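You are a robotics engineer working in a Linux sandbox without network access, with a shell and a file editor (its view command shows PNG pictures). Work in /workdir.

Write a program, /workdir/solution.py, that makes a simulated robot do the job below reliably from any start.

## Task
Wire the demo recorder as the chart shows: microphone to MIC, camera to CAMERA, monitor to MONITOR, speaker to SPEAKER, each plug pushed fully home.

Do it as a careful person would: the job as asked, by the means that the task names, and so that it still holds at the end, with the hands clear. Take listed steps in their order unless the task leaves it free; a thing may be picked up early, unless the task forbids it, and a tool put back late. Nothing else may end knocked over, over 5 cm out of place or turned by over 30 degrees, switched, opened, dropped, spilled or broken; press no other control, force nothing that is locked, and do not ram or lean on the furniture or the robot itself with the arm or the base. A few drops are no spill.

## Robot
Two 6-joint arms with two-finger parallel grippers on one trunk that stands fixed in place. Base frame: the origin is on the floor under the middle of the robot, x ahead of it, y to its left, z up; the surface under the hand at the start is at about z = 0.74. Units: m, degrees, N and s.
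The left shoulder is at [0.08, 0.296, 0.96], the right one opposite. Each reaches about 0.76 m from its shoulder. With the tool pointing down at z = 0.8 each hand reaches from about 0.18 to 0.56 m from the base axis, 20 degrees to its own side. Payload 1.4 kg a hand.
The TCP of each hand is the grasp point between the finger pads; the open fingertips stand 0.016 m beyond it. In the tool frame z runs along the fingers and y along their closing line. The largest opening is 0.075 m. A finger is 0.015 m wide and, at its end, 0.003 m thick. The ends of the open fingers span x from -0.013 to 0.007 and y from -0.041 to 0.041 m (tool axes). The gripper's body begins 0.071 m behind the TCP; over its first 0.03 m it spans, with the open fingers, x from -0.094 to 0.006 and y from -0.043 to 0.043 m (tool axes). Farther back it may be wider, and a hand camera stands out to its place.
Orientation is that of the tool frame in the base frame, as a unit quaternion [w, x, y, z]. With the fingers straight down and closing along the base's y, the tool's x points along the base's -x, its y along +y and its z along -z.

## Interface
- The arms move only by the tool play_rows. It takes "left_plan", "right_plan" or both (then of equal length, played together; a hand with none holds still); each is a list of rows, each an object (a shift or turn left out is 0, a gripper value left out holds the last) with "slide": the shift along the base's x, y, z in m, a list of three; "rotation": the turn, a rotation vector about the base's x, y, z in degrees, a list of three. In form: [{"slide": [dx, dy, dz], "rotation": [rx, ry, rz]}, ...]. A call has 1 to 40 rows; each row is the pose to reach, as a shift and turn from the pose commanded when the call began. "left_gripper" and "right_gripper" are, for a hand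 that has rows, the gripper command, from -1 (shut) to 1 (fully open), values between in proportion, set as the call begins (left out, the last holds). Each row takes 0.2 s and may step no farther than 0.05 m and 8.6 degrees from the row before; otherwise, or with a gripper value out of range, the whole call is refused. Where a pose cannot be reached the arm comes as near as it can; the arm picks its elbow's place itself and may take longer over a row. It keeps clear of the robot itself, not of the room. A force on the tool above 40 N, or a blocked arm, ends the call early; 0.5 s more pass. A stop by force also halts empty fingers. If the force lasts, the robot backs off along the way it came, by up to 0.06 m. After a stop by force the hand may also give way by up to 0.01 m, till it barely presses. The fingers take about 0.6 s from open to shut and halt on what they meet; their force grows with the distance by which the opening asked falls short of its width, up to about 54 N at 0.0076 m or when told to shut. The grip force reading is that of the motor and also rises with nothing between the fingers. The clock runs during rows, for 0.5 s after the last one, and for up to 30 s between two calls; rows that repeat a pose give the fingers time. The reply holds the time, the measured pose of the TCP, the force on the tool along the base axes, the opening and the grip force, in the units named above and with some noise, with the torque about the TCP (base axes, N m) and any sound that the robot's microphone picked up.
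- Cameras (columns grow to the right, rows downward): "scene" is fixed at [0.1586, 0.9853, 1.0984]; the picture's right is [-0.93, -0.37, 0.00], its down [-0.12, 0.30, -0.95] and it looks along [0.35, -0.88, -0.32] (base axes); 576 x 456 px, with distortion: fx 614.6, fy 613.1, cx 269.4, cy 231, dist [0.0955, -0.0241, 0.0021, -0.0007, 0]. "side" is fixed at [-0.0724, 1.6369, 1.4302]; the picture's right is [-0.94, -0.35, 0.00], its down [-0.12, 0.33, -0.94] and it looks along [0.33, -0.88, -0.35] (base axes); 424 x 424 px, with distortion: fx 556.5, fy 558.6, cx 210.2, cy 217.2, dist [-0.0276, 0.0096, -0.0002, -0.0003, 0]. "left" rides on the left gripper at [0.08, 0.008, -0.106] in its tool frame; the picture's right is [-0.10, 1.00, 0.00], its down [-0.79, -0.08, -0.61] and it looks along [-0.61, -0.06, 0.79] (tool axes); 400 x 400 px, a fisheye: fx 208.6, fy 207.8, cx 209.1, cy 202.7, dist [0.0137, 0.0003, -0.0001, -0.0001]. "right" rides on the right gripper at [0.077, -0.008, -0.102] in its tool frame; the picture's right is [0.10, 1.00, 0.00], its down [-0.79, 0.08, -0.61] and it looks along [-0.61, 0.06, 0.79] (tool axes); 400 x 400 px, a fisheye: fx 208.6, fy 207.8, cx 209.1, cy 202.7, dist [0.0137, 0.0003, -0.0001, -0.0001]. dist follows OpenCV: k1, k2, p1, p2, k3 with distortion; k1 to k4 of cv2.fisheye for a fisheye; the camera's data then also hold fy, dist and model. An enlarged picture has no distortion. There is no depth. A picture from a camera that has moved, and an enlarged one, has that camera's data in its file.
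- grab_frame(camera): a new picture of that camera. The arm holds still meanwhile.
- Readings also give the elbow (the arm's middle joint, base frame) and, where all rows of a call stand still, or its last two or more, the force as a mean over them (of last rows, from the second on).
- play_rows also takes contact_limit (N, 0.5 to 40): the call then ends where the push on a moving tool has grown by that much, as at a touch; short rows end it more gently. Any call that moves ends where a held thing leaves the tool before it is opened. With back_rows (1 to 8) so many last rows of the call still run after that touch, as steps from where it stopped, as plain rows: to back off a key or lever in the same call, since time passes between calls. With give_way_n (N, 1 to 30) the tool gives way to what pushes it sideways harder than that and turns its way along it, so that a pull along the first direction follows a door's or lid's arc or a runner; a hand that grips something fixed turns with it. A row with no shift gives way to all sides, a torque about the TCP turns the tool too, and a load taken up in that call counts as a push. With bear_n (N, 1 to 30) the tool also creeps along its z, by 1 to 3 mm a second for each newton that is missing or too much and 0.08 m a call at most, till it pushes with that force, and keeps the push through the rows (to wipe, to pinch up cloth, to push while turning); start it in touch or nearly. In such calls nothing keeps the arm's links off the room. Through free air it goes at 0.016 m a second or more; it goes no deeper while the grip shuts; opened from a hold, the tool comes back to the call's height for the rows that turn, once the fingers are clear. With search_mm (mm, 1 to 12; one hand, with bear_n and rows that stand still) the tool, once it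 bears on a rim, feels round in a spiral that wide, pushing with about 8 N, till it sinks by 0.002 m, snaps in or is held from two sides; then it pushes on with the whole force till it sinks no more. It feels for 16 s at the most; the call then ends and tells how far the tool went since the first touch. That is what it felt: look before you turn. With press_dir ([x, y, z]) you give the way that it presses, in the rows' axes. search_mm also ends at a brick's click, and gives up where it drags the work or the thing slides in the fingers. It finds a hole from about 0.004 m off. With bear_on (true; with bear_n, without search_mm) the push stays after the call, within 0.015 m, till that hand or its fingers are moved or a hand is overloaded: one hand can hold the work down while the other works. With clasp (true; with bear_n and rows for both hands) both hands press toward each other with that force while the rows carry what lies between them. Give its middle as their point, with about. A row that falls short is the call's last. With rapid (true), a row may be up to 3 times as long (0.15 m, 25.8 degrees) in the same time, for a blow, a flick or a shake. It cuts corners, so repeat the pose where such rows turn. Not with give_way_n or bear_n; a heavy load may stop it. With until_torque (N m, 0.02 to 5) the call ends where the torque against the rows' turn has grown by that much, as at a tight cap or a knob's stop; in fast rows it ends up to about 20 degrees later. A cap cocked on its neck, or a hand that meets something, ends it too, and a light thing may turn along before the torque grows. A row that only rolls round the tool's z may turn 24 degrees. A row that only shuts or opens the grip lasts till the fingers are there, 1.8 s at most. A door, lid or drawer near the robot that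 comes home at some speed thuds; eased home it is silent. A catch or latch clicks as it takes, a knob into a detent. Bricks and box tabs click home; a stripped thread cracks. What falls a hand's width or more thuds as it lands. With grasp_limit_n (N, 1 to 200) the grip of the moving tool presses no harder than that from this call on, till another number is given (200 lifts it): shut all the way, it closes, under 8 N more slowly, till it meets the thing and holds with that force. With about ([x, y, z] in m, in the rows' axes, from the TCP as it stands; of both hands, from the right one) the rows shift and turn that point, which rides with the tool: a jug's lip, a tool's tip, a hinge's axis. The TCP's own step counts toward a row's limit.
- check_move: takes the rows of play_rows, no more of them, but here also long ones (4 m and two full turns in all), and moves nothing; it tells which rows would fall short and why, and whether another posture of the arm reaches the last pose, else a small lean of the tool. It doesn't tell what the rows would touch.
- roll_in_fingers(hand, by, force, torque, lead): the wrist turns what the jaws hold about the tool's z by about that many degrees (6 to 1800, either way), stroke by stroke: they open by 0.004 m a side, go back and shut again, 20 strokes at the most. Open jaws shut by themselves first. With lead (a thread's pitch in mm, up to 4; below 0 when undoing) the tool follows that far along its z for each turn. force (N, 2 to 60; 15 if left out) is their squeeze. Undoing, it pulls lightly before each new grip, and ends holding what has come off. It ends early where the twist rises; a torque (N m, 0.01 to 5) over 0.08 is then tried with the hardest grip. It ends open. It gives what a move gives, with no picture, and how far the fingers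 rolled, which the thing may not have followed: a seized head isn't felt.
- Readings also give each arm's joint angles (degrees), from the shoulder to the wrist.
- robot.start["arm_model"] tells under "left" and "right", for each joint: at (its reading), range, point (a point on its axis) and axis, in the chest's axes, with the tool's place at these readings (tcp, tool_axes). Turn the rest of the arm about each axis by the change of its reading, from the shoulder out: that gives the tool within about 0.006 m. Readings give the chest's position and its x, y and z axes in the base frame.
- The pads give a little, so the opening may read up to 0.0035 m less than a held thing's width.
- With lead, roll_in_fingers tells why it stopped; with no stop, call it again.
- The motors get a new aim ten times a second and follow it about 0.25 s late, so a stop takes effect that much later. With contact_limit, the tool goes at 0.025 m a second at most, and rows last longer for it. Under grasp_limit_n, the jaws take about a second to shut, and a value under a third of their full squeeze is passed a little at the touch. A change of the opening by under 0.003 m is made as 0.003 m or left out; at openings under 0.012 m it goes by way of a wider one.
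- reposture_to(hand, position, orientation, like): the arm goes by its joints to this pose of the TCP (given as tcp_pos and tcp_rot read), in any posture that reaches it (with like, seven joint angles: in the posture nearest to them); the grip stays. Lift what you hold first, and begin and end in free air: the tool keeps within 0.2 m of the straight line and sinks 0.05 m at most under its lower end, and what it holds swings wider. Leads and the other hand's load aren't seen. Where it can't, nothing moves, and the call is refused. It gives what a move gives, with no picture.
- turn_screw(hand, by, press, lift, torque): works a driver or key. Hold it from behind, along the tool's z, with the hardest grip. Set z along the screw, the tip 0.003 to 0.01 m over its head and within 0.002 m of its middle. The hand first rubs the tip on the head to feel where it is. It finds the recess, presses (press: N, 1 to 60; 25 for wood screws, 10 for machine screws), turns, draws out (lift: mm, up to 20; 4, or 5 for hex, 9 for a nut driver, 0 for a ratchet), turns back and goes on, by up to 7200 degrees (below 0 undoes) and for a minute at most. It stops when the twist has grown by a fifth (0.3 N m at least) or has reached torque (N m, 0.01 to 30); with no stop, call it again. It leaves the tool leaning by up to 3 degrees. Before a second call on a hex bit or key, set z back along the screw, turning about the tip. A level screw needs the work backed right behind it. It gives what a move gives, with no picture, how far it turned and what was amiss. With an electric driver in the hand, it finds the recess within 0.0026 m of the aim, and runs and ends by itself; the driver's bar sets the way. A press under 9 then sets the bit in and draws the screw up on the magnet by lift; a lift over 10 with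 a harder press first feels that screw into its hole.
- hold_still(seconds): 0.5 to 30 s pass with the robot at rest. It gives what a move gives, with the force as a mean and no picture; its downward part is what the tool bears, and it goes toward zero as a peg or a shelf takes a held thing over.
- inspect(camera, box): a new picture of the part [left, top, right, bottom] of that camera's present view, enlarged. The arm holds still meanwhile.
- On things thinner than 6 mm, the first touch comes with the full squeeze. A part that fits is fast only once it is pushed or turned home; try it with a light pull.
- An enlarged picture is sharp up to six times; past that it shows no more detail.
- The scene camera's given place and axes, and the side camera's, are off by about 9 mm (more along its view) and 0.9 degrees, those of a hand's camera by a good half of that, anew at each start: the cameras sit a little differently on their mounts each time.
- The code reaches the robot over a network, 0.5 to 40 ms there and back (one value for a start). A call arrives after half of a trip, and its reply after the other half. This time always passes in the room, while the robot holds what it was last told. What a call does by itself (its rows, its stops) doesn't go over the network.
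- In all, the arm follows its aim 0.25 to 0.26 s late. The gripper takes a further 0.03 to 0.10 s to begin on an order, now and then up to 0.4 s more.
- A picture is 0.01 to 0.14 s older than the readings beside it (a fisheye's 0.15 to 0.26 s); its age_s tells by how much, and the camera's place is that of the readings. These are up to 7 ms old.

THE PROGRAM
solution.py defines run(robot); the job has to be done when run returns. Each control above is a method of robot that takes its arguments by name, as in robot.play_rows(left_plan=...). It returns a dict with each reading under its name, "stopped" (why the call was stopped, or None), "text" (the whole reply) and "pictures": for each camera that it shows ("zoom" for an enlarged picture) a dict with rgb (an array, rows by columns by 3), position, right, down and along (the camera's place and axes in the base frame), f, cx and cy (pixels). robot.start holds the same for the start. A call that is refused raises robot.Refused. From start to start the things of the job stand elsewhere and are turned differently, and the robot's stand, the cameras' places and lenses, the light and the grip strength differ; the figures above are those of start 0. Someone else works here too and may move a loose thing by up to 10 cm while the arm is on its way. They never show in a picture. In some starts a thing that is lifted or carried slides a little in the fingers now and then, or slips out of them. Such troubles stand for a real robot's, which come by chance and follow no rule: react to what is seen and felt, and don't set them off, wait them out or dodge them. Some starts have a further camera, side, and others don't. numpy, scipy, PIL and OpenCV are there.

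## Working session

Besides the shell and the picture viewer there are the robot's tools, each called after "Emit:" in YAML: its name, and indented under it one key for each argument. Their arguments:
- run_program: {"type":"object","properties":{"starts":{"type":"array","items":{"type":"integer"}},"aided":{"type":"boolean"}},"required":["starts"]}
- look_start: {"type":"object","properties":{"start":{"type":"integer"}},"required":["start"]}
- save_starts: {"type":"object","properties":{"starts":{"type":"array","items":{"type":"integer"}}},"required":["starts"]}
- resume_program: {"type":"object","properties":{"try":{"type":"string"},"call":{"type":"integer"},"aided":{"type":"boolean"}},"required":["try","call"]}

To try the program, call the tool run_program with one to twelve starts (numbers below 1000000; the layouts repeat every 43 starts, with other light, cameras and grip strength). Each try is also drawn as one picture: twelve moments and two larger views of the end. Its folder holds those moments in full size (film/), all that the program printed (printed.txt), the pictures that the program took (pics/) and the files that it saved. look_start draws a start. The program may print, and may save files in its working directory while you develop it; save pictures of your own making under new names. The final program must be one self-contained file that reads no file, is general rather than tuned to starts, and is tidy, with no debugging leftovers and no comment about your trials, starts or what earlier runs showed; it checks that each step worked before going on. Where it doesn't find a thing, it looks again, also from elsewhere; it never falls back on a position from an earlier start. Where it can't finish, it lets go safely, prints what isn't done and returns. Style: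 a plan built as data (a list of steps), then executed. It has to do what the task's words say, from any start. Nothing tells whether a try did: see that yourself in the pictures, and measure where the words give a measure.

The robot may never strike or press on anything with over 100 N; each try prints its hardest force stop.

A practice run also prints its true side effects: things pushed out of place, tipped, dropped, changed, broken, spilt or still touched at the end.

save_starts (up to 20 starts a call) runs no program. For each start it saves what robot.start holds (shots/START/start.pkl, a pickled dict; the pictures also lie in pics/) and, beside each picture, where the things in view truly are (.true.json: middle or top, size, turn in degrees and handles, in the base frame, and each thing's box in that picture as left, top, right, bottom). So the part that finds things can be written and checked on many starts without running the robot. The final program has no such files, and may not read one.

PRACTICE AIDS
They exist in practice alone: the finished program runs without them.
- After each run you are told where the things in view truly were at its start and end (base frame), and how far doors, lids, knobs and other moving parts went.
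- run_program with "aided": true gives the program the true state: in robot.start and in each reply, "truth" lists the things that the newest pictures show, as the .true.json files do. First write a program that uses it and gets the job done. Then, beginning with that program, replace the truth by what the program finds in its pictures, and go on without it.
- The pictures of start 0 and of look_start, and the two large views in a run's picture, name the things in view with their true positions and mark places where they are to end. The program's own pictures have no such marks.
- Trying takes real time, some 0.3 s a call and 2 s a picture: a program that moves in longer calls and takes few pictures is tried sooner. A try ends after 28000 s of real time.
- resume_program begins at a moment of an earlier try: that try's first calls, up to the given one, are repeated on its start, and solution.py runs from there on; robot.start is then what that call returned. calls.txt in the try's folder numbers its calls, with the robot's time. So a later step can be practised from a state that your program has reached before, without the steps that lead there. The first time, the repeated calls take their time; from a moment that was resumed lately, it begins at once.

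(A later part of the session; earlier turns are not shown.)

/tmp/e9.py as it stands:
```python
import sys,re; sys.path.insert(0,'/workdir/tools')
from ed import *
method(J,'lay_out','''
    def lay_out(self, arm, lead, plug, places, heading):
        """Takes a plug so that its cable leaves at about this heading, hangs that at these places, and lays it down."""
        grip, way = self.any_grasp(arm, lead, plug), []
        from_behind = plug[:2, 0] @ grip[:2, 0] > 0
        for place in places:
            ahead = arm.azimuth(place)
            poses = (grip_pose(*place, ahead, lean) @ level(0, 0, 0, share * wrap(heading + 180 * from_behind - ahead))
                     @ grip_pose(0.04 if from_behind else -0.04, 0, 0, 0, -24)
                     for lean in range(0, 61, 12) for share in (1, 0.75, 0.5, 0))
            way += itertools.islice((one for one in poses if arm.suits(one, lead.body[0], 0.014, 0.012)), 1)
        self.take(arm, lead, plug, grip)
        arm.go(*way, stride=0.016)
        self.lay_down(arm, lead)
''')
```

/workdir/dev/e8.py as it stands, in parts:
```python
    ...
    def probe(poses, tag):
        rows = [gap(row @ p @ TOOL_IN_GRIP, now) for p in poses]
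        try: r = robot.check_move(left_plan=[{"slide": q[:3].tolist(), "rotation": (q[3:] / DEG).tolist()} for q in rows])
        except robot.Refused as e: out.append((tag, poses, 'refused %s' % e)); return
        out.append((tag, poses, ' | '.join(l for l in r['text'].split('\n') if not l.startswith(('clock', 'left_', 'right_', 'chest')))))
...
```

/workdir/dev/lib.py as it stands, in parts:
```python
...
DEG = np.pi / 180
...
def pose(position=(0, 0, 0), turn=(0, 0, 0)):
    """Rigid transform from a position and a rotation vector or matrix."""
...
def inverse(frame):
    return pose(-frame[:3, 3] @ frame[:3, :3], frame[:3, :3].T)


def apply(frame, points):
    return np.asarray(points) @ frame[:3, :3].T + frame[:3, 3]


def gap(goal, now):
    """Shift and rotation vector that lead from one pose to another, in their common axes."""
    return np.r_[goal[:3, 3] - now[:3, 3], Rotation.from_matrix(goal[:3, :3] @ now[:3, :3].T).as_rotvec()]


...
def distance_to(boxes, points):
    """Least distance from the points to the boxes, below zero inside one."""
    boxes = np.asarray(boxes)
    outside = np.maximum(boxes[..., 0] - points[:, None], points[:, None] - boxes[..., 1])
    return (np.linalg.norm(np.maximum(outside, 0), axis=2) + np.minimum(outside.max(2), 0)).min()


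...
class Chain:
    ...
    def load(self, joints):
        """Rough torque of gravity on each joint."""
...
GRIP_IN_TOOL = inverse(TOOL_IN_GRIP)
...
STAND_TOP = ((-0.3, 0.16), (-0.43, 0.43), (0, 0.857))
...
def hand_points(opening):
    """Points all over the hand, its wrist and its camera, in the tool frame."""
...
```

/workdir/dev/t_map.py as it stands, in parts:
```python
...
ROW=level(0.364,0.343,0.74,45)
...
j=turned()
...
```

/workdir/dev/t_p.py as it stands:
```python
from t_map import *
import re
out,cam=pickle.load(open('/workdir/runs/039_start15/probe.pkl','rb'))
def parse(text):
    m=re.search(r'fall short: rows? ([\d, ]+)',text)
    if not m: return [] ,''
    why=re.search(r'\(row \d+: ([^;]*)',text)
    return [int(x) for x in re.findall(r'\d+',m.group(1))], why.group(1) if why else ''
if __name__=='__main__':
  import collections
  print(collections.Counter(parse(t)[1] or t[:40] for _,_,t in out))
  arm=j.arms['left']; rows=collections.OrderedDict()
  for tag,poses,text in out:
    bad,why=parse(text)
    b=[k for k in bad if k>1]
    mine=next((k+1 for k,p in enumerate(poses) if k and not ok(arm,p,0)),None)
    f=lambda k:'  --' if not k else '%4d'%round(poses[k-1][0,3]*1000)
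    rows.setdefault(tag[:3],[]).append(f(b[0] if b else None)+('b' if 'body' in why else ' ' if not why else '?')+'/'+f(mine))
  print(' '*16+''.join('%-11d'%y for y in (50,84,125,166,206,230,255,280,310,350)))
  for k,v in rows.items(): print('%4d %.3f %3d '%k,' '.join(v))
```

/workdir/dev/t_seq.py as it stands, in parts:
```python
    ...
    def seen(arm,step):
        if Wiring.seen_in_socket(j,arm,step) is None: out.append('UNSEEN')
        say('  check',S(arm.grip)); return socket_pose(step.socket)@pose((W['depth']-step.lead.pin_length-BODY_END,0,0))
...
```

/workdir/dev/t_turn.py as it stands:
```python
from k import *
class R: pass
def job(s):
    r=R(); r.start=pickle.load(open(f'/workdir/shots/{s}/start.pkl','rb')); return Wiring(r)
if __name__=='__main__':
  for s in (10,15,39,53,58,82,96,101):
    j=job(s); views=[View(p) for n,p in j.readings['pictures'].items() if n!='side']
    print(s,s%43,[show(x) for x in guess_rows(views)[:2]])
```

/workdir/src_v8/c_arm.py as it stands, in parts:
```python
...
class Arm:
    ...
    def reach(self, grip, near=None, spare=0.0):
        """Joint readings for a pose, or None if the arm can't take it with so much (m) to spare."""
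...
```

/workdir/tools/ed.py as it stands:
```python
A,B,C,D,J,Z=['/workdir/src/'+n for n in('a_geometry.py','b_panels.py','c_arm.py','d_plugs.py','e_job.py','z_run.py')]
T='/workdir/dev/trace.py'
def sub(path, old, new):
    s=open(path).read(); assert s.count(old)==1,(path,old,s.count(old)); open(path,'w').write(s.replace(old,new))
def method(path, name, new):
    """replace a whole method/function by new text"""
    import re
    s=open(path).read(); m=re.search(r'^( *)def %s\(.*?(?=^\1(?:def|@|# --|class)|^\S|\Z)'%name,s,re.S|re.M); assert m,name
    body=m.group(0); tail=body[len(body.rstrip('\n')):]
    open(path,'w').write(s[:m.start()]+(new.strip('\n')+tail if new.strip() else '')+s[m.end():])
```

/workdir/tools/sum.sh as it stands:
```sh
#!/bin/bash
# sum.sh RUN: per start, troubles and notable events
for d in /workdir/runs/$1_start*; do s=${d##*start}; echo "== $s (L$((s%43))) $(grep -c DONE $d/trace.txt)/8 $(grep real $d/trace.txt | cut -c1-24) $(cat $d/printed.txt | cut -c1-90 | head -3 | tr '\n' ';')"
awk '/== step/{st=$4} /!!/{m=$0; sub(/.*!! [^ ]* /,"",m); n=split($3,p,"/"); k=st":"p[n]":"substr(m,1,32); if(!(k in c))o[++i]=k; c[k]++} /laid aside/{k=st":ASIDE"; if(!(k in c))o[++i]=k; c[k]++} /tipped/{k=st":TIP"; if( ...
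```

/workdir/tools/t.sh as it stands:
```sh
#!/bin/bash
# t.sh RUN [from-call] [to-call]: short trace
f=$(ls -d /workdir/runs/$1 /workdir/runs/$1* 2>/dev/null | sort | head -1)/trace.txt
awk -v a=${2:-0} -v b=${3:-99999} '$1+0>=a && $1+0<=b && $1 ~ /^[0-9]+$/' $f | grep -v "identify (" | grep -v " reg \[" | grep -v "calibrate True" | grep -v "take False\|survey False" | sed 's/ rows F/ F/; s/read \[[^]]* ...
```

Emit:
run_program:
  starts: [10,15,39]

```text
start 10: the program ran to its end; ended at 2106 s after 1183 calls; force stops 0; side effects: dr grey lead is still touched; picture: runs/041_start10/film.png
truly, at the start (base frame, m): red microphone lead middle [0.179, 0.596, 0.744]; red microphone plug middle [0.102, 0.471, 0.747], turned 138.0 degrees; red microphone plug middle [0.294, 0.686, 0.747], turned -42.0 degrees; grey video lead middle [0.153, 0.69, 0.743]; grey video plug middle [0.115, 0.559, 0.746], turned 153.0 degrees; grey video plug middle [0.236, 0.797, 0.746], turned -27.0 degrees; black video lead middle [0.734, 0.09, 0.743]; black video plug middle [0.628, 0.004, 0.746], turned 140.0 degrees; black video plug middle [0.8, 0.208, 0.746], turned -40.0 degrees; green speaker lead middle [0.703, 0.133, 0.743]; green speaker plug middle [0.603, 0.037, 0.746], turned 145.0 degrees; green speaker plug middle [0.76, 0.259, 0.746], turned -35.0 degrees
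truly, at the end (base frame, m): red microphone lead middle [0.179, 0.595, 0.744]; red microphone plug middle [0.294, 0.686, 0.747], turned -41.0 degrees; grey video lead middle [0.191, 0.342, 0.782]; grey video plug middle [0.196, 0.331, 0.746], turned -141.0 degrees; grey video plug middle [0.235, 0.448, 0.78], turned -44.0 degrees; black video lead middle [0.368, 0.213, 0.766]; black video plug middle [0.372, 0.311, 0.78], turned -44.0 degrees; black video plug middle [0.47, 0.214, 0.78], turned -45.0 degrees; green speaker lead middle [0.429, 0.167, 0.763]; green speaker plug middle [0.414, 0.273, 0.78], turned -44.0 degrees; green speaker plug middle [0.538, 0.149, 0.78], turned -45.0 degrees; wiring chart middle [0.545, 0.56, 0.873], turned -42.0 degrees
Not done: red plug in microphone: the left arm was stopped: out of reach
Not done: red plug in MIC: the lead's other plug is not in
Not done: grey plug in CAMERA: the left arm was stopped: out of reach

start 15: the program ran to its end; ended at 1933 s after 953 calls; force stops 0; side effects: none; picture: runs/041_start15/film.png
truly, at the start (base frame, m): red microphone lead middle [0.147, 0.609, 0.744]; red microphone plug middle [0.068, 0.486, 0.747], turned 137.0 degrees; red microphone plug middle [0.263, 0.698, 0.747], turned -43.0 degrees; grey video lead middle [0.064, 0.653, 0.743]; grey video plug middle [0.001, 0.533, 0.746], turned 142.0 degrees; grey video plug middle [0.167, 0.742, 0.746], turned -38.0 degrees; black video lead middle [0.69, 0.042, 0.744]; black video plug middle [0.593, -0.054, 0.746], turned 145.0 degrees; black video plug middle [0.745, 0.166, 0.746], turned -34.0 degrees; green speaker lead middle [0.739, 0.164, 0.743]; green speaker plug middle [0.661, 0.05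, 0.746], turned 156.0 degrees; green speaker plug middle [0.771, 0.299, 0.746], turned -24.0 degrees
truly, at the end (base frame, m): red microphone lead middle [0.08, 0.345, 0.695]; red microphone plug middle [0.061, 0.323, 0.559], turned -88.0 degrees; red microphone plug middle [0.096, 0.446, 0.748], turned -154.0 degrees; grey video lead middle [0.244, 0.323, 0.749]; grey video plug middle [0.23, 0.442, 0.777], turned -45.0 degrees; grey video plug middle [0.323, 0.211, 0.746], turned -112.0 degrees; black video lead middle [0.42, 0.115, 0.748]; black video plug middle [0.509, 0.009, 0.746], turned -116.0 degrees; black video plug middle [0.331, 0.221, 0.759], turned 17.0 degrees; green speaker lead middle [0.425, 0.172, 0.766]; green speaker plug middle [0.414, 0.273, 0.78], turned -45.0 degrees; green speaker plug middle [0.538, 0.149, 0.78], turned -45.0 degrees; wiring chart middle [0.604, 0.567, 0.873], turned -33.0 degrees
Not done: red plug in microphone: no loose red plug was found
Not done: red plug in MIC: the lead's other plug is not in
Not done: grey plug in camera: something lies under the fingers
Not done: grey plug in CAMERA: the lead's other plug is not in
Not done: black plug in MONITOR: the fingers did not get the plug
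Not done: black plug in monitor: the lead's other plug is not in

start 39: the program ran to its end; ended at 2717 s after 1577 calls; force stops 0; side effects: dr green lead is still touched; picture: runs/041_start39/film.png
truly, at the start (base frame, m): red microphone lead middle [0.244, 0.53, 0.767]; red microphone plug middle [0.125, 0.451, 0.747], turned 127.0 degrees; red microphone plug middle [0.355, 0.625, 0.747], turned -53.0 degrees; grey video lead middle [0.04, 0.695, 0.743]; grey video plug middle [-0.007, 0.568, 0.746], turned 149.0 degrees; grey video plug middle [0.131, 0.796, 0.746], turned -31.0 degrees; black video lead middle [0.681, 0.03, 0.743]; black video plug middle [0.577, -0.058, 0.746], turned 141.0 degrees; black video plug middle [0.745, 0.15, 0.746], turned -39.0 degrees; green speaker lead middle [0.651, 0.115, 0.743]; green speaker plug middle [0.523, 0.061, 0.746], turned 124.0 degrees; green speaker plug middle [0.75, 0.211, 0.746], turned -56.0 degrees; wiring chart middle [0.631, 0.502, 0.873], turned -47.0 degrees
truly, at the end (base frame, m): red microphone lead middle [0.244, 0.53, 0.767]; red microphone plug middle [0.125, 0.451, 0.747], turned 127.0 degrees; red microphone plug middle [0.355, 0.625, 0.747], turned -53.0 degrees; grey video lead middle [0.149, 0.344, 0.745]; grey video plug middle [0.235, 0.449, 0.78], turned 135.0 degrees; black video lead middle [0.27, 0.225, 0.743]; black video plug middle [0.306, 0.342, 0.746], turned -24.0 degrees; black video plug middle [0.339, 0.121, 0.746], turned -152.0 degrees; green speaker lead middle [0.302, 0.296, 0.772]; green speaker plug middle [0.185, 0.25, 0.746], turned -55.0 degrees; green speaker plug middle [0.413, 0.274, 0.78], turned -47.0 degrees; wiring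 chart middle [0.631, 0.502, 0.873], turned -47.0 degrees
Not done: red plug in microphone: the left arm was stopped: out of reach
Not done: red plug in MIC: the lead's other plug is not in
Not done: grey plug in CAMERA: no loose grey plug was found
Not done: black plug in MONITOR: no loose black plug was found
Not done: black plug in monitor: the lead's other plug is not in
Not done: green plug in speaker: no loose green plug was found
```

```bash
cd /workdir; tools/sum.sh 041; tools/t.sh 041_start10 0 200 | head -90
```

```text
== 10 (L10) 5/8 1183 real 3047 s cpu 227 Not done: red plug in microphone: the left arm was stopped: out of reach;Not done: red plug in MIC: the lead's other plug is not in;Not done: grey plug in CAMERA: the left arm was stopped: out of reach;
:travel:no way leads there x4; :travel:the left arm was stopped: out of; fetch_red:travel:the left arm was stopped: out of x20; microphone:travel:the left arm was stopped: out of x20; MIC:carry_out:the lead's other plug is not in x2; camera:turn x3; camera:take:the fingers closed on more than  x9; CAMERA:carry_out:the lead's other plug is not in; fetch_black:calibrate:the right arm could not get its  x2; MONITOR:take:something lies under the fingers x7; MONITOR:turn x3; monitor:carry_out:the lead's other plug is not in; SPEAKER:take:something lies under the fingers; SPEAKER:turn; camera:take:something lies under the fingers x6; camera:go:the left arm was stopped: out of; camera:travel:no way leads there; CAMERA:travel:the left arm was stopped: out of x10; MONITOR:TIP; 
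== 15 (L15) 2/8  953 real 2344 s cpu 337 Not done: red plug in microphone: no loose red plug was found;Not done: red plug in MIC: the lead's other plug is not in;Not done: grey plug in camera: something lies under the fingers;
:travel:no way leads there x2; :travel:the left arm was stopped: out of x3; microphone:go:the left arm was stopped: out of; microphone:travel:the left arm was stopped: out of; microphone:travel:the left arm was stopped: stoppe; microphone:turn; microphone:go:the left arm was stopped: stoppe; microphone:travel:no way leads there x51; microphone:find_plug:no loose red plug was found x17; MIC:carry_out:the lead's other plug is not in x2; camera:turn; camera:take:the fingers closed on more than  x9; CAMERA:carry_out:the lead's other plug is not in x2; fetch_black:calibrate:the right arm could not get its  x2; MONITOR:take:the fingers did not get the plug x4; MONITOR:travel:no way leads there x36; MONITOR:take:something lies under the fingers x2; MONITOR:go:the way is not free x6; MONITOR:find_plug:no loose black plug was found x8; monitor:carry_out:the lead's other plug is not in x2; SPEAKER:travel:no way leads there x35; SPEAKER:find_plug:no loose green plug was found x5; SPEAKER:go:the way is not free x4; SPEAKER:turn; camera:push:the left arm was stopped: out of; camera:take:something lies under the fingers x9; MONITOR:turn_round:there is no room to lay the plug; MONITOR:turn x2; MONITOR:travel:the left arm was stopped: out of x25; MONITOR:recover:the left arm was stopped: out of x4; 
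== 39 (L39) 2/8 1577 real 3289 s cpu 428 Not done: red plug in microphone: the left arm was stopped: out of reach;Not done: red plug in MIC: the lead's other plug is not in;Not done: grey plug in CAMERA: no loose grey plug was found;
:travel:the left arm was stopped: out of x4; :travel:no way leads there; :calibrate:the left arm could not get its b; fetch_red:travel:the left arm was stopped: out of x23; fetch_red:travel:the left arm was stopped: stoppe; microphone:travel:the left arm was stopped: out of x20; MIC:carry_out:the lead's other plug is not in x2; camera:turn; camera:measure_hold:the plug has slipped out; camera:travel:the left arm was stopped: out of; CAMERA:find_plug:no loose grey plug was found x19; fetch_black:calibrate:the right arm could not get its  x2; MONITOR:take:something lies under the fingers x2; MONITOR:TIP; MONITOR:find_plug:no loose black plug was found x11; MONITOR:turn x2; MONITOR:take:the fingers closed on more than  x4; monitor:carry_out:the lead's other plug is not in x2; speaker:find_plug:no loose green plug was found x20; CAMERA:travel:no way leads there; CAMERA:go:the left arm was stopped: out of; CAMERA:recover:the left arm was stopped: out of x10; CAMERA:travel:the left arm was stopped: out of x63; fetch_black:travel:the left arm was stopped: out of x2; fetch_black:travel:the right arm was stopped: out o x4; MONITOR:travel:the right arm was stopped: out o; MONITOR:travel:no way leads there x2; MONITOR:travel:the left arm was stopped: out of x70; MONITOR:recover:the left arm was stopped: out of x10; speaker:travel:the left arm was stopped: out of x72; speaker:recover:the left arm was stopped: out of x10; 
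 0 rows ['(350.0 330.0 740.0 | 45.0 0.0 0.0)', '(355.0 315.0 740.0 | 57.0 0.0 0.0)', '(345.0 345.0 740.0 | 33.0 0.0 0.0)', '(360.0 295.0 740.0 | 69.0 
 2 reg#0 find_devices False [0. 0. 0. 0. 0. 0.]
 2 reg#1 find_devices False [0. 0. 0. 0. 0. 0.]
 2 reg#2 find_devices False [0. 0. 0. 0. 0. 0.]
 2 reg#3 find_devices False [0. 0. 0. 0. 0. 0.]
 2 reg#4 find_devices False [0. 0. 0. 0. 0. 0.]
 2 rows ['(350.0 330.0 740.0 | 45.0 0.0 0.0)', '(355.0 315.0 740.0 | 57.0 0.0 0.0)', '(345.0 345.0 740.0 | 33.0 0.0 0.0)', '(360.0 295.0 740.0 | 69.0 
 2 !! calibrate/find_devices/travel no way leads there
 3 reg#5 find_devices False [0. 0. 0. 0. 0. 0.]
 3 reg#6 find_devices False [0. 0. 0. 0. 0. 0.]
 3 reg#7 find_devices False [0. 0. 0. 0. 0. 0.]
 3 reg#8 find_devices False [0. 0. 0. 0. 0. 0.]
 3 reg#9 find_devices False [0. 0. 0. 0. 0. 0.]
 3 rows ['(350.0 330.0 740.0 | 45.0 0.0 0.0)', '(355.0 315.0 740.0 | 57.0 0.0 0.0)', '(345.0 345.0 740.0 | 33.0 0.0 0.0)', '(360.0 295.0 740.0 | 69.0 
 4 reg#10 find_devices False [0. 0. 0. 0. 0. 0.]
 4 reg#11 find_devices False [0. 0. 0. 0. 0. 0.]
 4 reg#12 find_devices False [0. 0. 0. 0. 0. 0.]
 4 reg#13 find_devices False [0. 0. 0. 0. 0. 0.]
 4 reg#14 find_devices False [0. 0. 0. 0. 0. 0.]
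 4 rows ['(350.0 330.0 740.0 | 45.0 0.0 0.0)', '(355.0 315.0 740.0 | 57.0 0.0 0.0)', '(345.0 345.0 740.0 | 33.0 0.0 0.0)', '(360.0 295.0 740.0 | 69.0 
 4 !! calibrate/find_devices/travel no way leads there
 5 reg#15 find_devices False [0. 0. 0. 0. 0. 0.]
 5 reg#16 find_devices False [0. 0. 0. 0. 0. 0.]
 5 reg#17 find_devices False [0. 0. 0. 0. 0. 0.]
 5 reg#18 find_devices False [0. 0. 0. 0. 0. 0.]
 5 reg#19 find_devices False [0. 0. 0. 0. 0. 0.]
 5 rows ['(350.0 330.0 740.0 | 45.0 0.0 0.0)', '(355.0 315.0 740.0 | 57.0 0.0 0.0)', '(345.0 345.0 740.0 | 33.0 0.0 0.0)', '(360.0 295.0 740.0 | 69.0 
 5 !! calibrate/find_devices/travel no way leads there
 6 reg#20 find_devices False [0. 0. 0. 0. 0. 0.]
 6 reg#21 find_devices False [0. 0. 0. 0. 0. 0.]
 6 reg#22 find_devices False [0. 0. 0. 0. 0. 0.]
 6 reg#23 find_devices False [0. 0. 0. 0. 0. 0.]
 6 reg#24 find_devices False [0. 0. 0. 0. 0. 0.]
 6 rows ['(350.0 330.0 740.0 | 45.0 0.0 0.0)', '(355.0 315.0 740.0 | 57.0 0.0 0.0)', '(345.0 345.0 740.0 | 33.0 0.0 0.0)', '(360.0 295.0 740.0 | 69.0 
 7 reg#25 find_devices False [0. 0. 0. 0. 0. 0.]
 7 reg#26 find_devices False [0. 0. 0. 0. 0. 0.]
 7 reg#27 find_devices False [0. 0. 0. 0. 0. 0.]
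 7 reg#28 find_devices False [0. 0. 0. 0. 0. 0.]
 7 reg#29 find_devices False [0. 0. 0. 0. 0. 0.]
 7 rows ['(350.0 330.0 740.0 | 45.0 0.0 0.0)', '(355.0 315.0 740.0 | 57.0 0.0 0.0)', '(345.0 345.0 740.0 | 33.0 0.0 0.0)', '(360.0 295.0 740.0 | 69.0 
 8 reg#30 find_devices False [0. 0. 0. 0. 0. 0.]
 8 reg#31 find_devices False [0. 0. 0. 0. 0. 0.]
 8 reg#32 find_devices False [0. 0. 0. 0. 0. 0.]
 8 reg#33 find_devices False [0. 0. 0. 0. 0. 0.]
 8 reg#34 find_devices False [0. 0. 0. 0. 0. 0.]
 8 rows ['(350.0 330.0 740.0 | 45.0 0.0 0.0)', '(355.0 315.0 740.0 | 57.0 0.0 0.0)', '(345.0 345.0 740.0 | 33.0 0.0 0.0)', '(360.0 295.0 740.0 | 69.0 
 10 reg#35 find_devices True [ -2.2 44.1 -3.7 0.5 -0.4 -11.1]
 15 [play_rows] left hand out of reach, approached as far as the arm can: row 8 (row 8: the arm would meet the robot's body; short by 0.008 m and 3.0 
 15 !! calibrate/travel  out of reach
 23 tips True [ 0. -5.8 -7.6 -0.7 0.1 -0. ]
 23 !! calibrate/travel no way leads there
 23 calibrated left row (369.2 334.7 740.0 | 44.1 0.0 0.0)
 23 plan of 11
 23 == step fetch_red
 25 spot#41 [('0.87', '-84 279 180'), ('0.42', '36 334 20')]
 27 spot#42 [('0.85', '-84 277 180')]
 28 plug (-83.6 276.9 6.9 | -176.5 -0.3 -0.5)
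 29 [play_rows] left hand out of reach, approached as far as the arm can: row 10 (row 10: the arm would meet the robot's body; short by 0.023 m and 1.
 29 !! carry_out/fetch/lay_out/take/travel  out of reach
 29 recover w 41.0
 35 spot#46 [('0.85', '-84 277 180')]
 36 plug (-83.4 276.7 6.8 | -176.7 -0.5 1.3)
 37 [play_rows] left hand out of reach, approached as far as the arm can: row 10 (row 10: the arm would meet the robot's body; short by 0.02 m and 1.0
 37 !! carry_out/fetch/lay_out/take/travel  out of reach
 37 recover w 41.0
 43 spot#50 [('0.86', '-83 278 180')]
 44 plug (-83.4 276.9 6.8 | -176.6 -0.6 1.3)
 45 [play_rows] left hand out of reach, approached as far as the arm can: row 10 (row 10: the arm would meet the robot's body; short by 0.018 m and 1.
 45 !! carry_out/fetch/lay_out/take/travel  out of reach
 45 recover w 41.0
 51 spot#54 [('0.85', '-83 277 180')]
 52 plug (-83.5 276.9 6.8 | -176.6 -0.6 -0.6)
 53 [play_rows] left hand out of reach, approached as far as the arm can: row 10 (row 10: the arm would meet the robot's body; short by 0.022 m and 1.
 53 !! carry_out/fetch/lay_out/take/travel  out of reach
 53 recover w 41.0
 59 spot#58 [('0.85', '-83 277 180')]
 60 plug (-83.5 277.0 6.8 | -176.7 -0.3 -0.5)
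 61 [play_rows] left hand out of reach, approached as far as the arm can: row 10 (row 10: the arm would meet the robot's body; short by 0.022 m and 1.
 61 !! carry_out/fetch/lay_out/take/travel  out of reach
 61 recover w 41.0
 67 spot#62 [('0.81', '-84 278 180')]
 68 plug (-83.7 276.8 6.8 | -176.7 -0.5 1.2)
 69 [play_rows] left hand out of reach, approached as far as the arm can: row 10 (row 10: the arm would meet the robot's body; short by 0.021 m and 1.
 69 !! carry_out/fetch/lay_out/take/travel  out of reach
 69 recover w 41.0
 75 spot#66 [('0.86', '-83 278 180')]
 76 plug (-83.6 276.9 6.8 | -176.6 -0.5 -0.5)
 77 [play_rows] left hand out of reach, approached as far as the arm can: row 10 (row 10: the arm would meet the robot's body; short by 0.018 m and 1.
 77 !! carry_out/fetch/lay_out/take/travel  out of reach
 77 recover w 41.0
```

View /workdir/runs/041_start10/film.png

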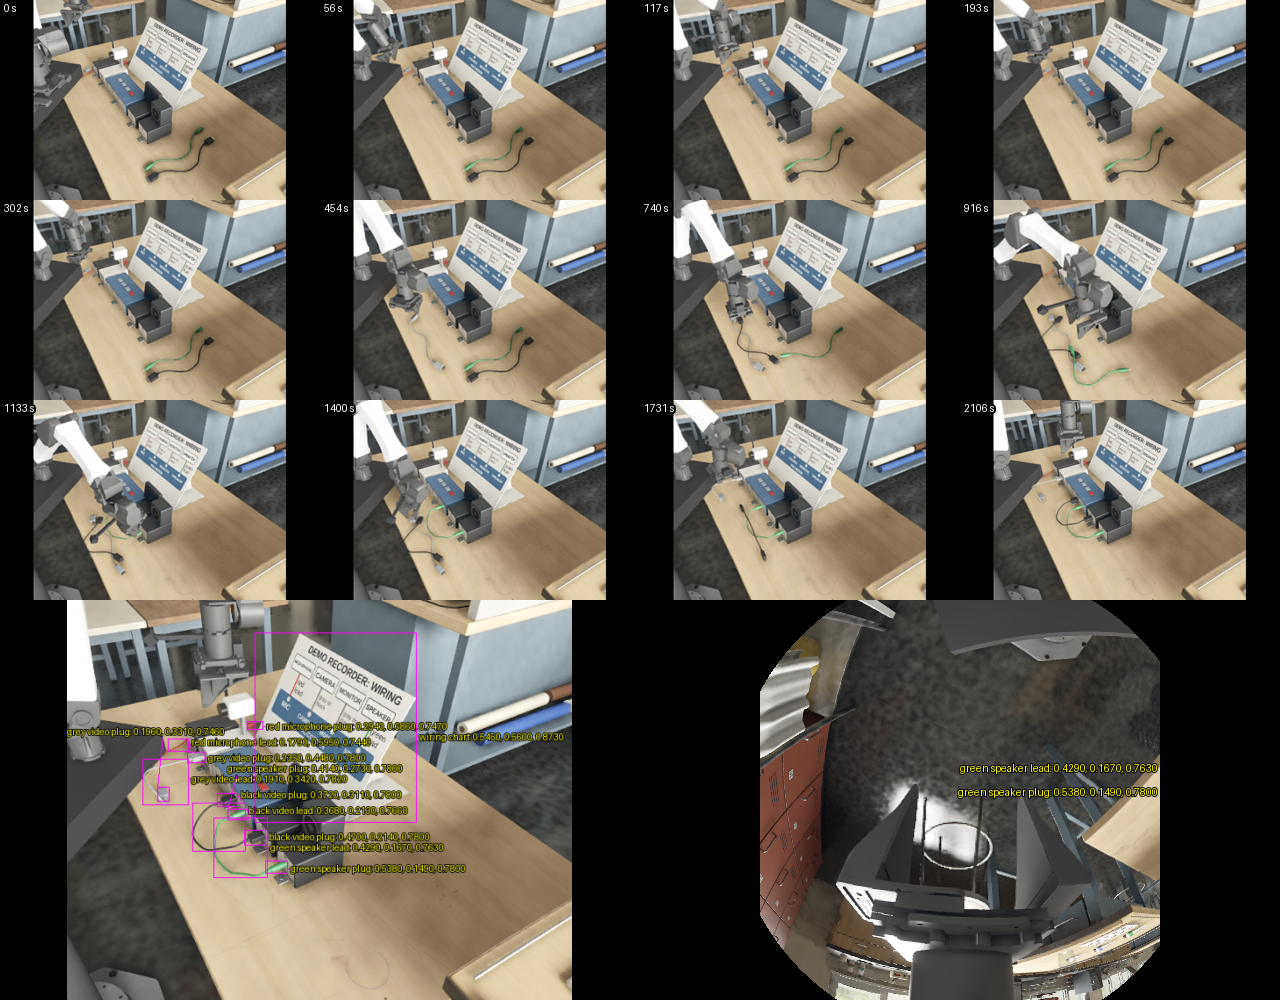

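```bash
cd /workdir/dev; cat t_map.py | head -40; ls t_fit*; cat t_fit3.py 2>/dev/null | head -60; python3 - <<'E'
import pickle
L=pickle.load(open('/workdir/runs/041_start10/log.pkl','rb'))
for i,(n,k,r) in enumerate(L[:40]):
    if 'out of reach' in r.get('text',''): print(i,[l for l in r['text'].split('\n') if 'reach' in l], len(k['left_plan']))
E
```

```text
from t_turn import *
import multiprocessing as mp
ROW=level(0.364,0.343,0.74,45)
def turned(s=15):
    j=job(s)
    for a in j.arms.values(): a.row=ROW
    j.row=ROW
    return j
j=turned()
def seed(arm,grip):
    az=np.arctan2(*(apply(ROW,grip[:3,3])-arm.chain.points[0])[1::-1])
    return np.array([-az,30*DEG,80*DEG,60*DEG,90*DEG,0])
def ok(arm,grip,spare=0.004):
    return arm.reach(grip,seed(arm,grip),spare) is not None
def cell(a):
    name,x,y,pitches,z=a; arm=j.arms[name]
    good=[h for h in range(-180,180,15) if any(ok(arm,grip_pose(x,y,z,h,p)) for p in pitches)]
    if not good: return '.'
    runs=[];s=good[0];p=s
    for h in good[1:]+[999]:
        if h!=p+15: runs.append(f'{s}:{p}'); s=h
        p=h
    return ','.join(runs)
if __name__=='__main__':
    name=sys.argv[1]; pitches=eval(sys.argv[2]); xs=eval(sys.argv[3]); ys=eval(sys.argv[4]); z=float(sys.argv[5]) if len(sys.argv)>5 else 0.007
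    with mp.Pool(8) as P: r=P.map(cell,[(name,x/1000,y/1000,pitches,z) for y in ys for x in xs])
    print('     '+''.join('%-17d'%x for x in xs))
    for i,y in enumerate(ys): print('%4d '%y+''.join('%-17s'%c for c in r[i*len(xs):(i+1)*len(xs)]))
t_fit.py
t_fit2.py
t_fit3.py
from t_fit import *
def parts(p,D):
    T,W=D; X,Y,Z1,R,R2,m,back,r,y2,b2=p
    c=apply(arm.camera,[(0,0,-back),(0,y2,-b2)]); P=np.einsum('nij,kj->nki',T[:,:3,:3],c)+T[:,None,:3,3]
    cam=sd(P,X,Y,0,Z1).min(1)-r
    rel=P[:,0]-arm.chain.points[0]
    ring=np.linalg.norm(rel[:,:2],axis=1)-np.interp(rel[:,2],(-0.03,0.01),(R,R2))
    hd=np.zeros(len(T))
    for w,H in HP.items():
        s=np.round(W,3)==w
        if s.any(): hd[s]=sd(np.einsum('nij,kj->nki',T[s,:3,:3],H)+T[s,None,:3,3],X,Y,0,Z1).min(1)-m
    return np.c_[ring,cam,hd]
p0=np.r_[0.163,0.433,0.86,0.06,0.08,0,0.016,0.018,0.035,0.016]
def res(p): return np.r_[parts(p,B).min(1),np.minimum(parts(p,G).min(1),0),np.maximum(parts(p,BAD).min(1),0),(p-p0)*0.05]/0.001
r=least_squares(res,p0,loss='soft_l1',f_scale=1.5,x_scale=0.01,max_nfev=40)
p=r.x; print(r.cost,p,arm.chain.points[0])
d=parts(p,B); e=d.min(1)*1000; a=d.argmin(1)
for k in range(3):
    s=(a==k); print(k,s.sum(),np.percentile(e[s],[0,5,25,50,75,95,100]).round(1))
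print(apply(arm.camera,[(0,0,-p[6]),(0,p[8],-p[9])]))
import glob
for f in sorted(glob.glob('/workdir/runs/03[356]_start*/log.pkl')):
    L=[r for n,k,r in pickle.load(open(f,'rb')) if n=='play_rows']; o=[]
    for n,sg in (('left',1),('right',-1)):
        T=np.array([pose(r[n+'_tcp_pos'],Rotation.from_quat(np.roll(r[n+'_tcp_rot'],-1)).as_matrix()) for r in L])
        M=np.diag([1,sg,1,1.]); T=M@T@M
        W=np.array([min(HP,key=lambda w:abs(w-r[n+'_width'])) for r in L])
        o.append((parts(p,(T,W)).min(0)*1000).round())
    print(f.split('/')[-2],*o)
14 ["left hand out of reach, approached as far as the arm can: row 8 (row 8: the arm would meet the robot's body; short by 0.008 m and 3.0 degrees)"] 12
28 ["left hand out of reach, approached as far as the arm can: row 10 (row 10: the arm would meet the robot's body; short by 0.023 m and 1.0 degrees)"] 15
36 ["left hand out of reach, approached as far as the arm can: row 10 (row 10: the arm would meet the robot's body; short by 0.02 m and 1.0 degrees)"] 15
```

```bash
cd /workdir; cat runs/041_start*/trace.txt | grep -o "out of reach.*" | grep -o "(row [0-9]*: [^;)]*" | sed 's/(row [0-9]*: //' | sort | uniq -c | sort -rn | head; cat dev/e9.py
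```

```text
    344 the arm would meet the robot's body
     29 joint 6 at its end (1 is at the shoulder
      5 the arm would meet the other arm

import re, pickle
def run(robot):
    job = Wiring(robot); arm = job.arms['left']; row = level(0.364, 0.343, 0.74, 45); arm.row = row
    rng = np.random.default_rng(1); out = []
    for opening, count in ((0.075, 120), (0.034, 200), (0.016, 260)):
        arm.set_opening(opening); arm.set_opening(opening)
        now = arm.tool_read; n = 0
        while n < count:
            y = rng.uniform(0.03, 0.36); z = rng.choice([0.005, 0.02, 0.04, 0.04, 0.06, 0.09, 0.13]); t = rng.uniform(-15, 35)
            h = rng.choice([0, 0, rng.uniform(-40, 40), rng.uniform(-110, 110)]); roll = rng.choice([0, 0, rng.uniform(-25, 25)])
            xs = np.arange(0.04, -0.15, -0.005)[:39]
            poses = [grip_pose(0.04, y, 0.16, h, t - 32, roll)] + [grip_pose(x, y, z, h, t - 32, roll) for x in xs]
            if arm.reach(poses[1], spare=-0.002) is None: continue
            n += 1
            rows = [gap(row @ p @ TOOL_IN_GRIP, now) for p in poses]
            try: r = robot.check_move(left_plan=[{"slide": q[:3].tolist(), "rotation": (q[3:] / DEG).tolist()} for q in rows])
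            except robot.Refused as e: continue
            out.append(((h, z, t, y, roll, arm.opening), poses, ' | '.join(l for l in r['text'].split('\n') if not l.startswith(('clock', 'left_', 'right_', 'chest')))))
    pickle.dump((out, arm.camera), open('probe.pkl', 'wb'))
```

```bash
cd /workdir/dev; cat > t_oor.py <<'E'
from t_map import *
import re,glob
def TR(r,n): return pose(r[n+'_tcp_pos'],Rotation.from_quat(np.roll(r[n+'_tcp_rot'],-1)).as_matrix())
def S(T): 
    h,d,r=Rotation.from_matrix(T[:3,:3]).as_euler('ZYX',degrees=True); return '(%d %d %d|%d %d %d)'%(*np.round(T[:3,3]*1000),round(h),round(-d),round(r))
def parts(arm,T,q,opening):
    hand=hand_points(round(opening,3)); camera=apply(T@arm.camera,[(0,0,-0.02)]); *aside,up=camera[0]-arm.chain.points[0]
    return np.round(1000*np.array([distance_to([STAND_TOP],apply(T,hand[hand[:,0]<0.05])),distance_to([STAND_TOP],camera)-0.016,np.hypot(*aside)-np.interp(up,(-0.03,0.01),(0.065,0.08)),np.linalg.norm((T[:3,3]-arm.chain.points[0])[:2])-0.115])).astype(int)
def events(run):
    for f in sorted(glob.glob('/workdir/runs/%s*/log.pkl'%run)):
        L=pickle.load(open(f,'rb')); prev=None; seen=[]
        for i,e in enumerate(L):
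            if e is None: continue
            n,k,r=e
            if n!='play_rows': continue
            m=re.search(r'(left|right) hand out of reach.*?\(row (\d+): ([^;)]*)(.*)',r['text'])
            if m and prev:
                nm=m[1]; row=k[nm+'_plan'][int(m[2])-1]; T0=TR(prev,nm)
                T=pose(T0[:3,3]+row['slide'],pose(turn=np.array(row['rotation'])*DEG)[:3,:3]@T0[:3,:3])
                if not any(np.linalg.norm(gap(T,s)*[1,1,1,.2,.2,.2])<0.04 for s in seen):
                    seen.append(T); yield f.split('/')[-2],i,nm,T,r,m,prev
            prev=r
if __name__=='__main__':
    for f,i,nm,T,r,m,prev in events(sys.argv[1]):
        arm=j.arms[nm]; q=np.array(r[nm+'_joint angles'])[arm.chain.used]*DEG; E=TR(r,nm)
        print(f[4:],i,nm[0],'r'+m[2],m[3][-12:],m[4][10:18],'want',S(inverse(ROW)@T@GRIP_IN_TOOL),parts(arm,T,q,r[nm+'_width']),'got',S(inverse(ROW)@E@GRIP_IN_TOOL),parts(arm,E,q,r[nm+'_width']),(q/DEG).round().astype(int),'w%d'%(r[nm+'_width']*1000))
E
OMP_NUM_THREADS=1 python3 t_oor.py 041 | sed 's/  */ /g'
```

```text
start10 14 l r8 robot's body 0.008 m want (-104 274 121|-2 0 4) [ 3 53 19 47] got (-90 278 125|0 -4 5) [15 64 18 61] [-81 -38 156 36 77 -34] w74
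start10 28 l r10 robot's body 0.023 m want (-76 295 58|-42 -23 4) [ 16 71 134 86] got (-84 292 79|-41 -25 4) [ 16 83 118 78] [-71 -10 149 35 85 -69] w41
start10 911 l r4 robot's body 0.004 m want (-36 177 45|-2 -12 0) [13 3 16 90] got (-42 177 45|-2 -15 0) [11 10 15 85] [-43 -5 155 12 90 1] w20
start10 973 l r30 robot's body 0.012 m want (-130 113 108|-85 -43 -1) [ 13 120 40 22] got (-117 109 109|-85 -38 1) [ 24 115 49 35] [ 1 -9 142 51 94 -38] w37
start15 9 l r9 robot's body 0.026 m want (-90 189 79|3 -42 5) [ 5 90 11 43] got (-67 158 88|3 -37 3) [10 92 24 66] [-37 5 135 46 92 9] w75
start15 10 l r11 robot's body 0.005 m want (-70 253 117|0 -11 1) [10 73 9 69] got (-75 253 117|-1 -18 0) [ 7 89 14 66] [-67 -19 146 41 85 -22] w75
start15 48 l r35 robot's body 0.003 m want (-80 233 52|8 -36 2) [ 3 56 17 58] got (-51 245 69|13 -30 1) [31 64 32 88] [-61 5 138 35 90 -3] w13
start15 699 l r6 robot's body 0.011 m want (-4 164 42|1 -12 1) [ 41 0 48 123] got (-35 164 34|1 -16 1) [17 2 25 93] [-38 1 153 10 93 7] w20
start15 904 l r13 the shoulder y 0.012 want (-102 -65 36|40 5 2) [127 143 277 175] got (-97 -68 56|40 5 1) [132 147 279 179] [ 27 27 115 54 123 117] w37
start15 907 l r1 the shoulder y 0.028 want (-112 -84 79|39 7 -3) [109 140 289 186] got (-98 -70 55|40 5 0) [112 146 280 181] [ 28 27 116 53 123 117] w75
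start15 926 l r1 the shoulder y 0.022 want (-130 -105 83|32 9 -9) [ 99 118 290 197] got (-114 -90 75|33 7 -5) [105 126 280 190] [ 34 23 117 52 128 117] w75
start39 5 l r8 robot's body 0.023 m want (-82 171 91|3 -35 2) [-3 92 1 50] got (-72 152 92|3 -31 2) [ 5 88 8 61] [-35 -3 140 42 92 12] w75
start39 6 l r15 robot's body 0.003 m want (-99 273 120|2 0 2) [ 5 51 12 50] got (-95 281 126|2 -1 3) [15 59 17 58] [-87 -40 156 38 73 -37] w74
start39 7 l r5 robot's body 0.008 m want (-91 305 98|-24 -2 2) [ 8 36 114 78] got (-90 297 103|-18 0 2) [ 7 34 93 73] [-96 -23 154 35 61 -66] w74
start39 8 l r35 robot's body 0.004 m want (-92 105 80|46 2 -2) [ 3 45 119 55] got (-98 99 84|45 0 -3) [ 3 45 118 53] [ 5 -16 154 42 122 96] w75
start39 16 l r16 robot's body 0.003 m want (-97 209 87|2 -47 2) [ 10 103 19 38] got (-99 213 93|3 -47 3) [ 5 108 18 37] [-51 8 134 52 93 -4] w75
start39 40 l r22 robot's body 0.004 m want (-82 261 86|112 -22 9) [ 9 87 126 66] got (-75 270 94|106 -21 8) [ 22 90 123 77] [-73 -2 138 49 102 75] w37
start39 262 l r2 robot's body 0.009 m want (-111 157 80|10 -47 6) [-19 97 10 25] got (-97 152 74|4 -47 5) [-7 90 21 40] [-35 12 135 48 91 11] w75
start39 1084 l r19 robot's body 0.001 m want (-60 254 97|16 -17 4) [20 66 0 79] got (-61 256 97|23 -18 4) [26 70 1 80] [-63 -12 146 33 95 3] w74
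start39 1101 l r24 robot's body 0.003 m want (-80 262 81|124 -23 11) [ 12 92 149 70] got (-68 264 89|115 -23 9) [ 22 97 146 81] [-72 1 137 50 100 84] w37
start39 1294 l r5 robot's body 0.004 m want (-56 36 46|2 -1 1) [ 68 21 90 122] got (-47 36 45|3 -1 1) [ 74 28 94 128] [ 2 1 153 6 114 46] w19
start39 1296 l r1 robot's body 0.034 m want (-49 74 46|3 -1 9) [ 58 7 67 106] got (-48 37 45|3 -1 1) [ 74 28 94 128] [ 2 1 153 6 114 46] w19
start39 1382 r r2 he other arm 0.006 m want (-117 -105 152|1 2 -2) [145 119 340 447] got (-114 -103 156|3 4 -1) [147 123 341 451] [60 47 60 38 98 10] w75
start39 1390 r r16 he other arm 0.01 m want (-122 -111 88|-38 0 -5) [139 45 414 444] got (-117 -119 89|-33 0 -3) [145 55 399 446] [ 62 63 43 54 115 44] w75
start39 1391 r r3 he other arm 0.021 m want (-122 -74 82|-16 -4 -2) [101 46 385 453] got (-128 -89 86|-22 -3 -4) [111 45 383 443] [ 65 62 44 53 111 37] w75
```

```bash
cd /workdir; python3 - <<'E'
import pickle,glob
f=glob.glob('runs/040*/probe.pkl')[0]
out,cam=pickle.load(open(f,'rb'))
seen=set()
import re
for a,p,t in out:
    k=re.sub(r'[-\d.]+','#',t)[:400]
    if k not in seen and len(seen)<7: seen.add(k); print(t[:700]); print()
print(len(out))
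E
ls -la --time-style=full-iso runs/040*/ | head -12; tail -2 runs/040*/calls.txt | cut -c1-200; cat dev/t_fit.py
```

```text
left hand would fall short: row 26, 27, 28, 29, 30, 31, 32, 33, 34, 35, 36, 37, 38, 39 (row 26: the arm would meet the robot's body; short by 0.003 m and 0.0 degrees; no clear posture reaches the last pose from here)

left hand would fall short: row 21, 22, 23, 24, 25, 26, 27, 28, 29, 30, 31, 32, 33, 34, 35, 36, 37, 38, 39 (row 21: the arm would meet the robot's body; short by 0.005 m and 0.0 degrees; no clear posture reaches the last pose from here)

left hand would fall short: row 24, 25, 26, 27, 28, 29, 30, 31, 32, 33, 34, 35, 36, 37, 38, 39 (row 24: the arm would meet the robot's body; short by 0.005 m and 0.0 degrees; no clear posture reaches the last pose from here)

left hand would fall short: row 32, 33, 34, 35, 36, 37, 38, 39 (row 32: the arm would meet the robot's body; short by 0.004 m and 0.0 degrees; no clear posture reaches the last pose from here; it does with the tool turned by [-21.0, 21.0, 0.0] degrees about the base axes)

left hand would fall short: row 27, 28, 29, 30, 31, 32, 33, 34, 35, 36, 37, 38, 39 (row 27: the arm would meet the robot's body; short by 0.007 m and 0.0 degrees; no clear posture reaches the last pose from here; it does with the tool turned by [-3.0, 14.0, 5.0] degrees about the base axes)

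left hand would fall short: row 3, 4, 5, 6, 7, 8, 9, 10, 11, 12, 13, 14, 15, 16, 17, 18, 19, 20, 21, 22, 23, 24, 25, 26, 27, 28, 29, 30, 31, 32, 33, 34, 35, 36, 37, 38, 39 (row 3: the arm would meet the robot's body; short by 0.004 m and 0.0 degrees; no clear posture reaches the last pose from here)

left hand would fall short: row 28, 29, 30, 31, 32, 33, 34, 35, 36, 37, 38, 39 (row 28: the arm would meet the robot's body; short by 0.003 m and 0.0 degrees; no clear posture reaches the last pose from here)

580
total 4784
drwxr-xr-x   4 agent agent    4096 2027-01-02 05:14:20.258181865 +0000 .
drwxr-xr-x 135 agent agent    4096 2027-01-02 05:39:30.178245551 +0000 ..
-rw-r--r--   1 agent agent   12645 1970-01-01 00:00:00.000000000 +0000 calls.txt
drwxr-xr-x   2 agent agent    4096 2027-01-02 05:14:20.222181864 +0000 film
-rw-r--r--   1 agent agent  996848 1970-01-01 00:00:00.000000000 +0000 film.png
drwxr-xr-x   2 agent agent    4096 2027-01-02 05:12:28.050850194 +0000 pics
-rw-r--r--   1 agent agent       0 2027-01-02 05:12:28.025385706 +0000 printed.txt
-rw-r--r--   1 agent agent 3781752 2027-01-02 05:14:14.462181621 +0000 probe.pkl
-rw-r--r--   1 agent agent   80055 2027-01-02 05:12:27.719660088 +0000 solution.py
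585 28.1 s check_move
586 28.1 s check_move
from t_p import *
import collections
from scipy.optimize import least_squares
np.set_printoptions(precision=4,suppress=True)
arm=j.arms['left']
out=[((*t,0,0.075),p,x) for t,p,x in out]+pickle.load(open('/workdir/runs/040_start15/probe.pkl','rb'))[0]
B=[];G=[];tags=[];BAD=[]
for tag,poses,text in out:
    bad,why=parse(text)
    if why and 'body' not in why or 1 in bad: continue
    T=np.array([ROW@p@TOOL_IN_GRIP for p in poses[1:]])
    b=[k-2 for k in bad if k>1]
    if not b: G.append((T[-1],tag[5]))
    elif b[0]==0: BAD.append((T[0],tag[5]))
    else: M=T[b[0]].copy(); M[:3,3]=(T[b[0],:3,3]+T[b[0]-1,:3,3])/2; B.append((M,tag[5])); tags.append(tag)
B,G,BAD=[(np.array([a for a,_ in X]),np.array([w for _,w in X])) for X in (B,G,BAD)]
print(len(tags),len(G[0]),len(BAD[0]))
def sd(P,X,Y,Z0,Z1):
    o=np.stack([P[...,0]-X,P[...,1]-Y,np.maximum(P[...,2]-Z1,Z0-P[...,2])],-1)
    return np.linalg.norm(np.maximum(o,0),axis=-1)+np.minimum(o.max(-1),0)
g=np.array([v for v in itertools.product(np.linspace(-1,1,5),repeat=3) if sorted(np.abs(v))[1]==1])
def hand(w):
    P=hand_points(round(w,3)); return P[P[:,0]<0.05]
HP={w:hand(w) for w in set(np.round(np.r_[B[1],G[1],BAD[1]],3))}
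def parts(p,D):
    T,W=D; X,Y,Z0,Z1,R,sx,sy,m=p[:8]; c=p[8:11]; h=p[11:14]
    C=apply(arm.camera,c+g*h)
    P=np.einsum('nij,kj->nki',T[:,:3,:3],C)+T[:,None,:3,3]
    cam=sd(P,X,Y,Z0,Z1).min(1)
    ring=np.linalg.norm(P[:,:,:2]-(sx,sy),axis=2).min(1)-R
    hd=np.zeros(len(T))
    for w,H in HP.items():
        s=np.round(W,3)==w
        if s.any(): hd[s]=sd(np.einsum('nij,kj->nki',T[s,:3,:3],H)+T[s,None,:3,3],X,Y,Z0,Z1).min(1)-m
    return np.c_[ring,cam,hd]
p0=np.r_[0.165,0.42,0.77,0.84,0.05,*arm.chain.points[0][:2],0, 0,0,-0.016, 0.016,0.016,0.016]
w=np.r_[np.full(8,0.1),np.full(len(p0)-8,0.1)]
def res(p): return np.r_[parts(p,B).min(1),np.minimum(parts(p,G).min(1),0),np.maximum(parts(p,BAD).min(1),0),(p-p0)*w]/0.001
if __name__=='__main__':
  r=least_squares(res,p0,loss='soft_l1',f_scale=1.5,x_scale=0.01,diff_step=None,max_nfev=30)
  p=r.x; print(r.cost,p[:8],p[8:])
  d=parts(p,B); e=d.min(1)*1000; a=d.argmin(1)
  for k in range(3):
   for w in HP:
    s=(a==k)&(np.round(B[1],3)==w)
    if s.any(): print(k,w,s.sum(),np.percentile(e[s],[0,5,25,50,75,95,100]).round(1))
  pickle.dump(p,open('/workdir/out/fit.pkl','wb'))
  for t,x,k in zip(tags,e,a):
    if abs(x)>7: print(np.round(t,3),round(x,1),k)
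```

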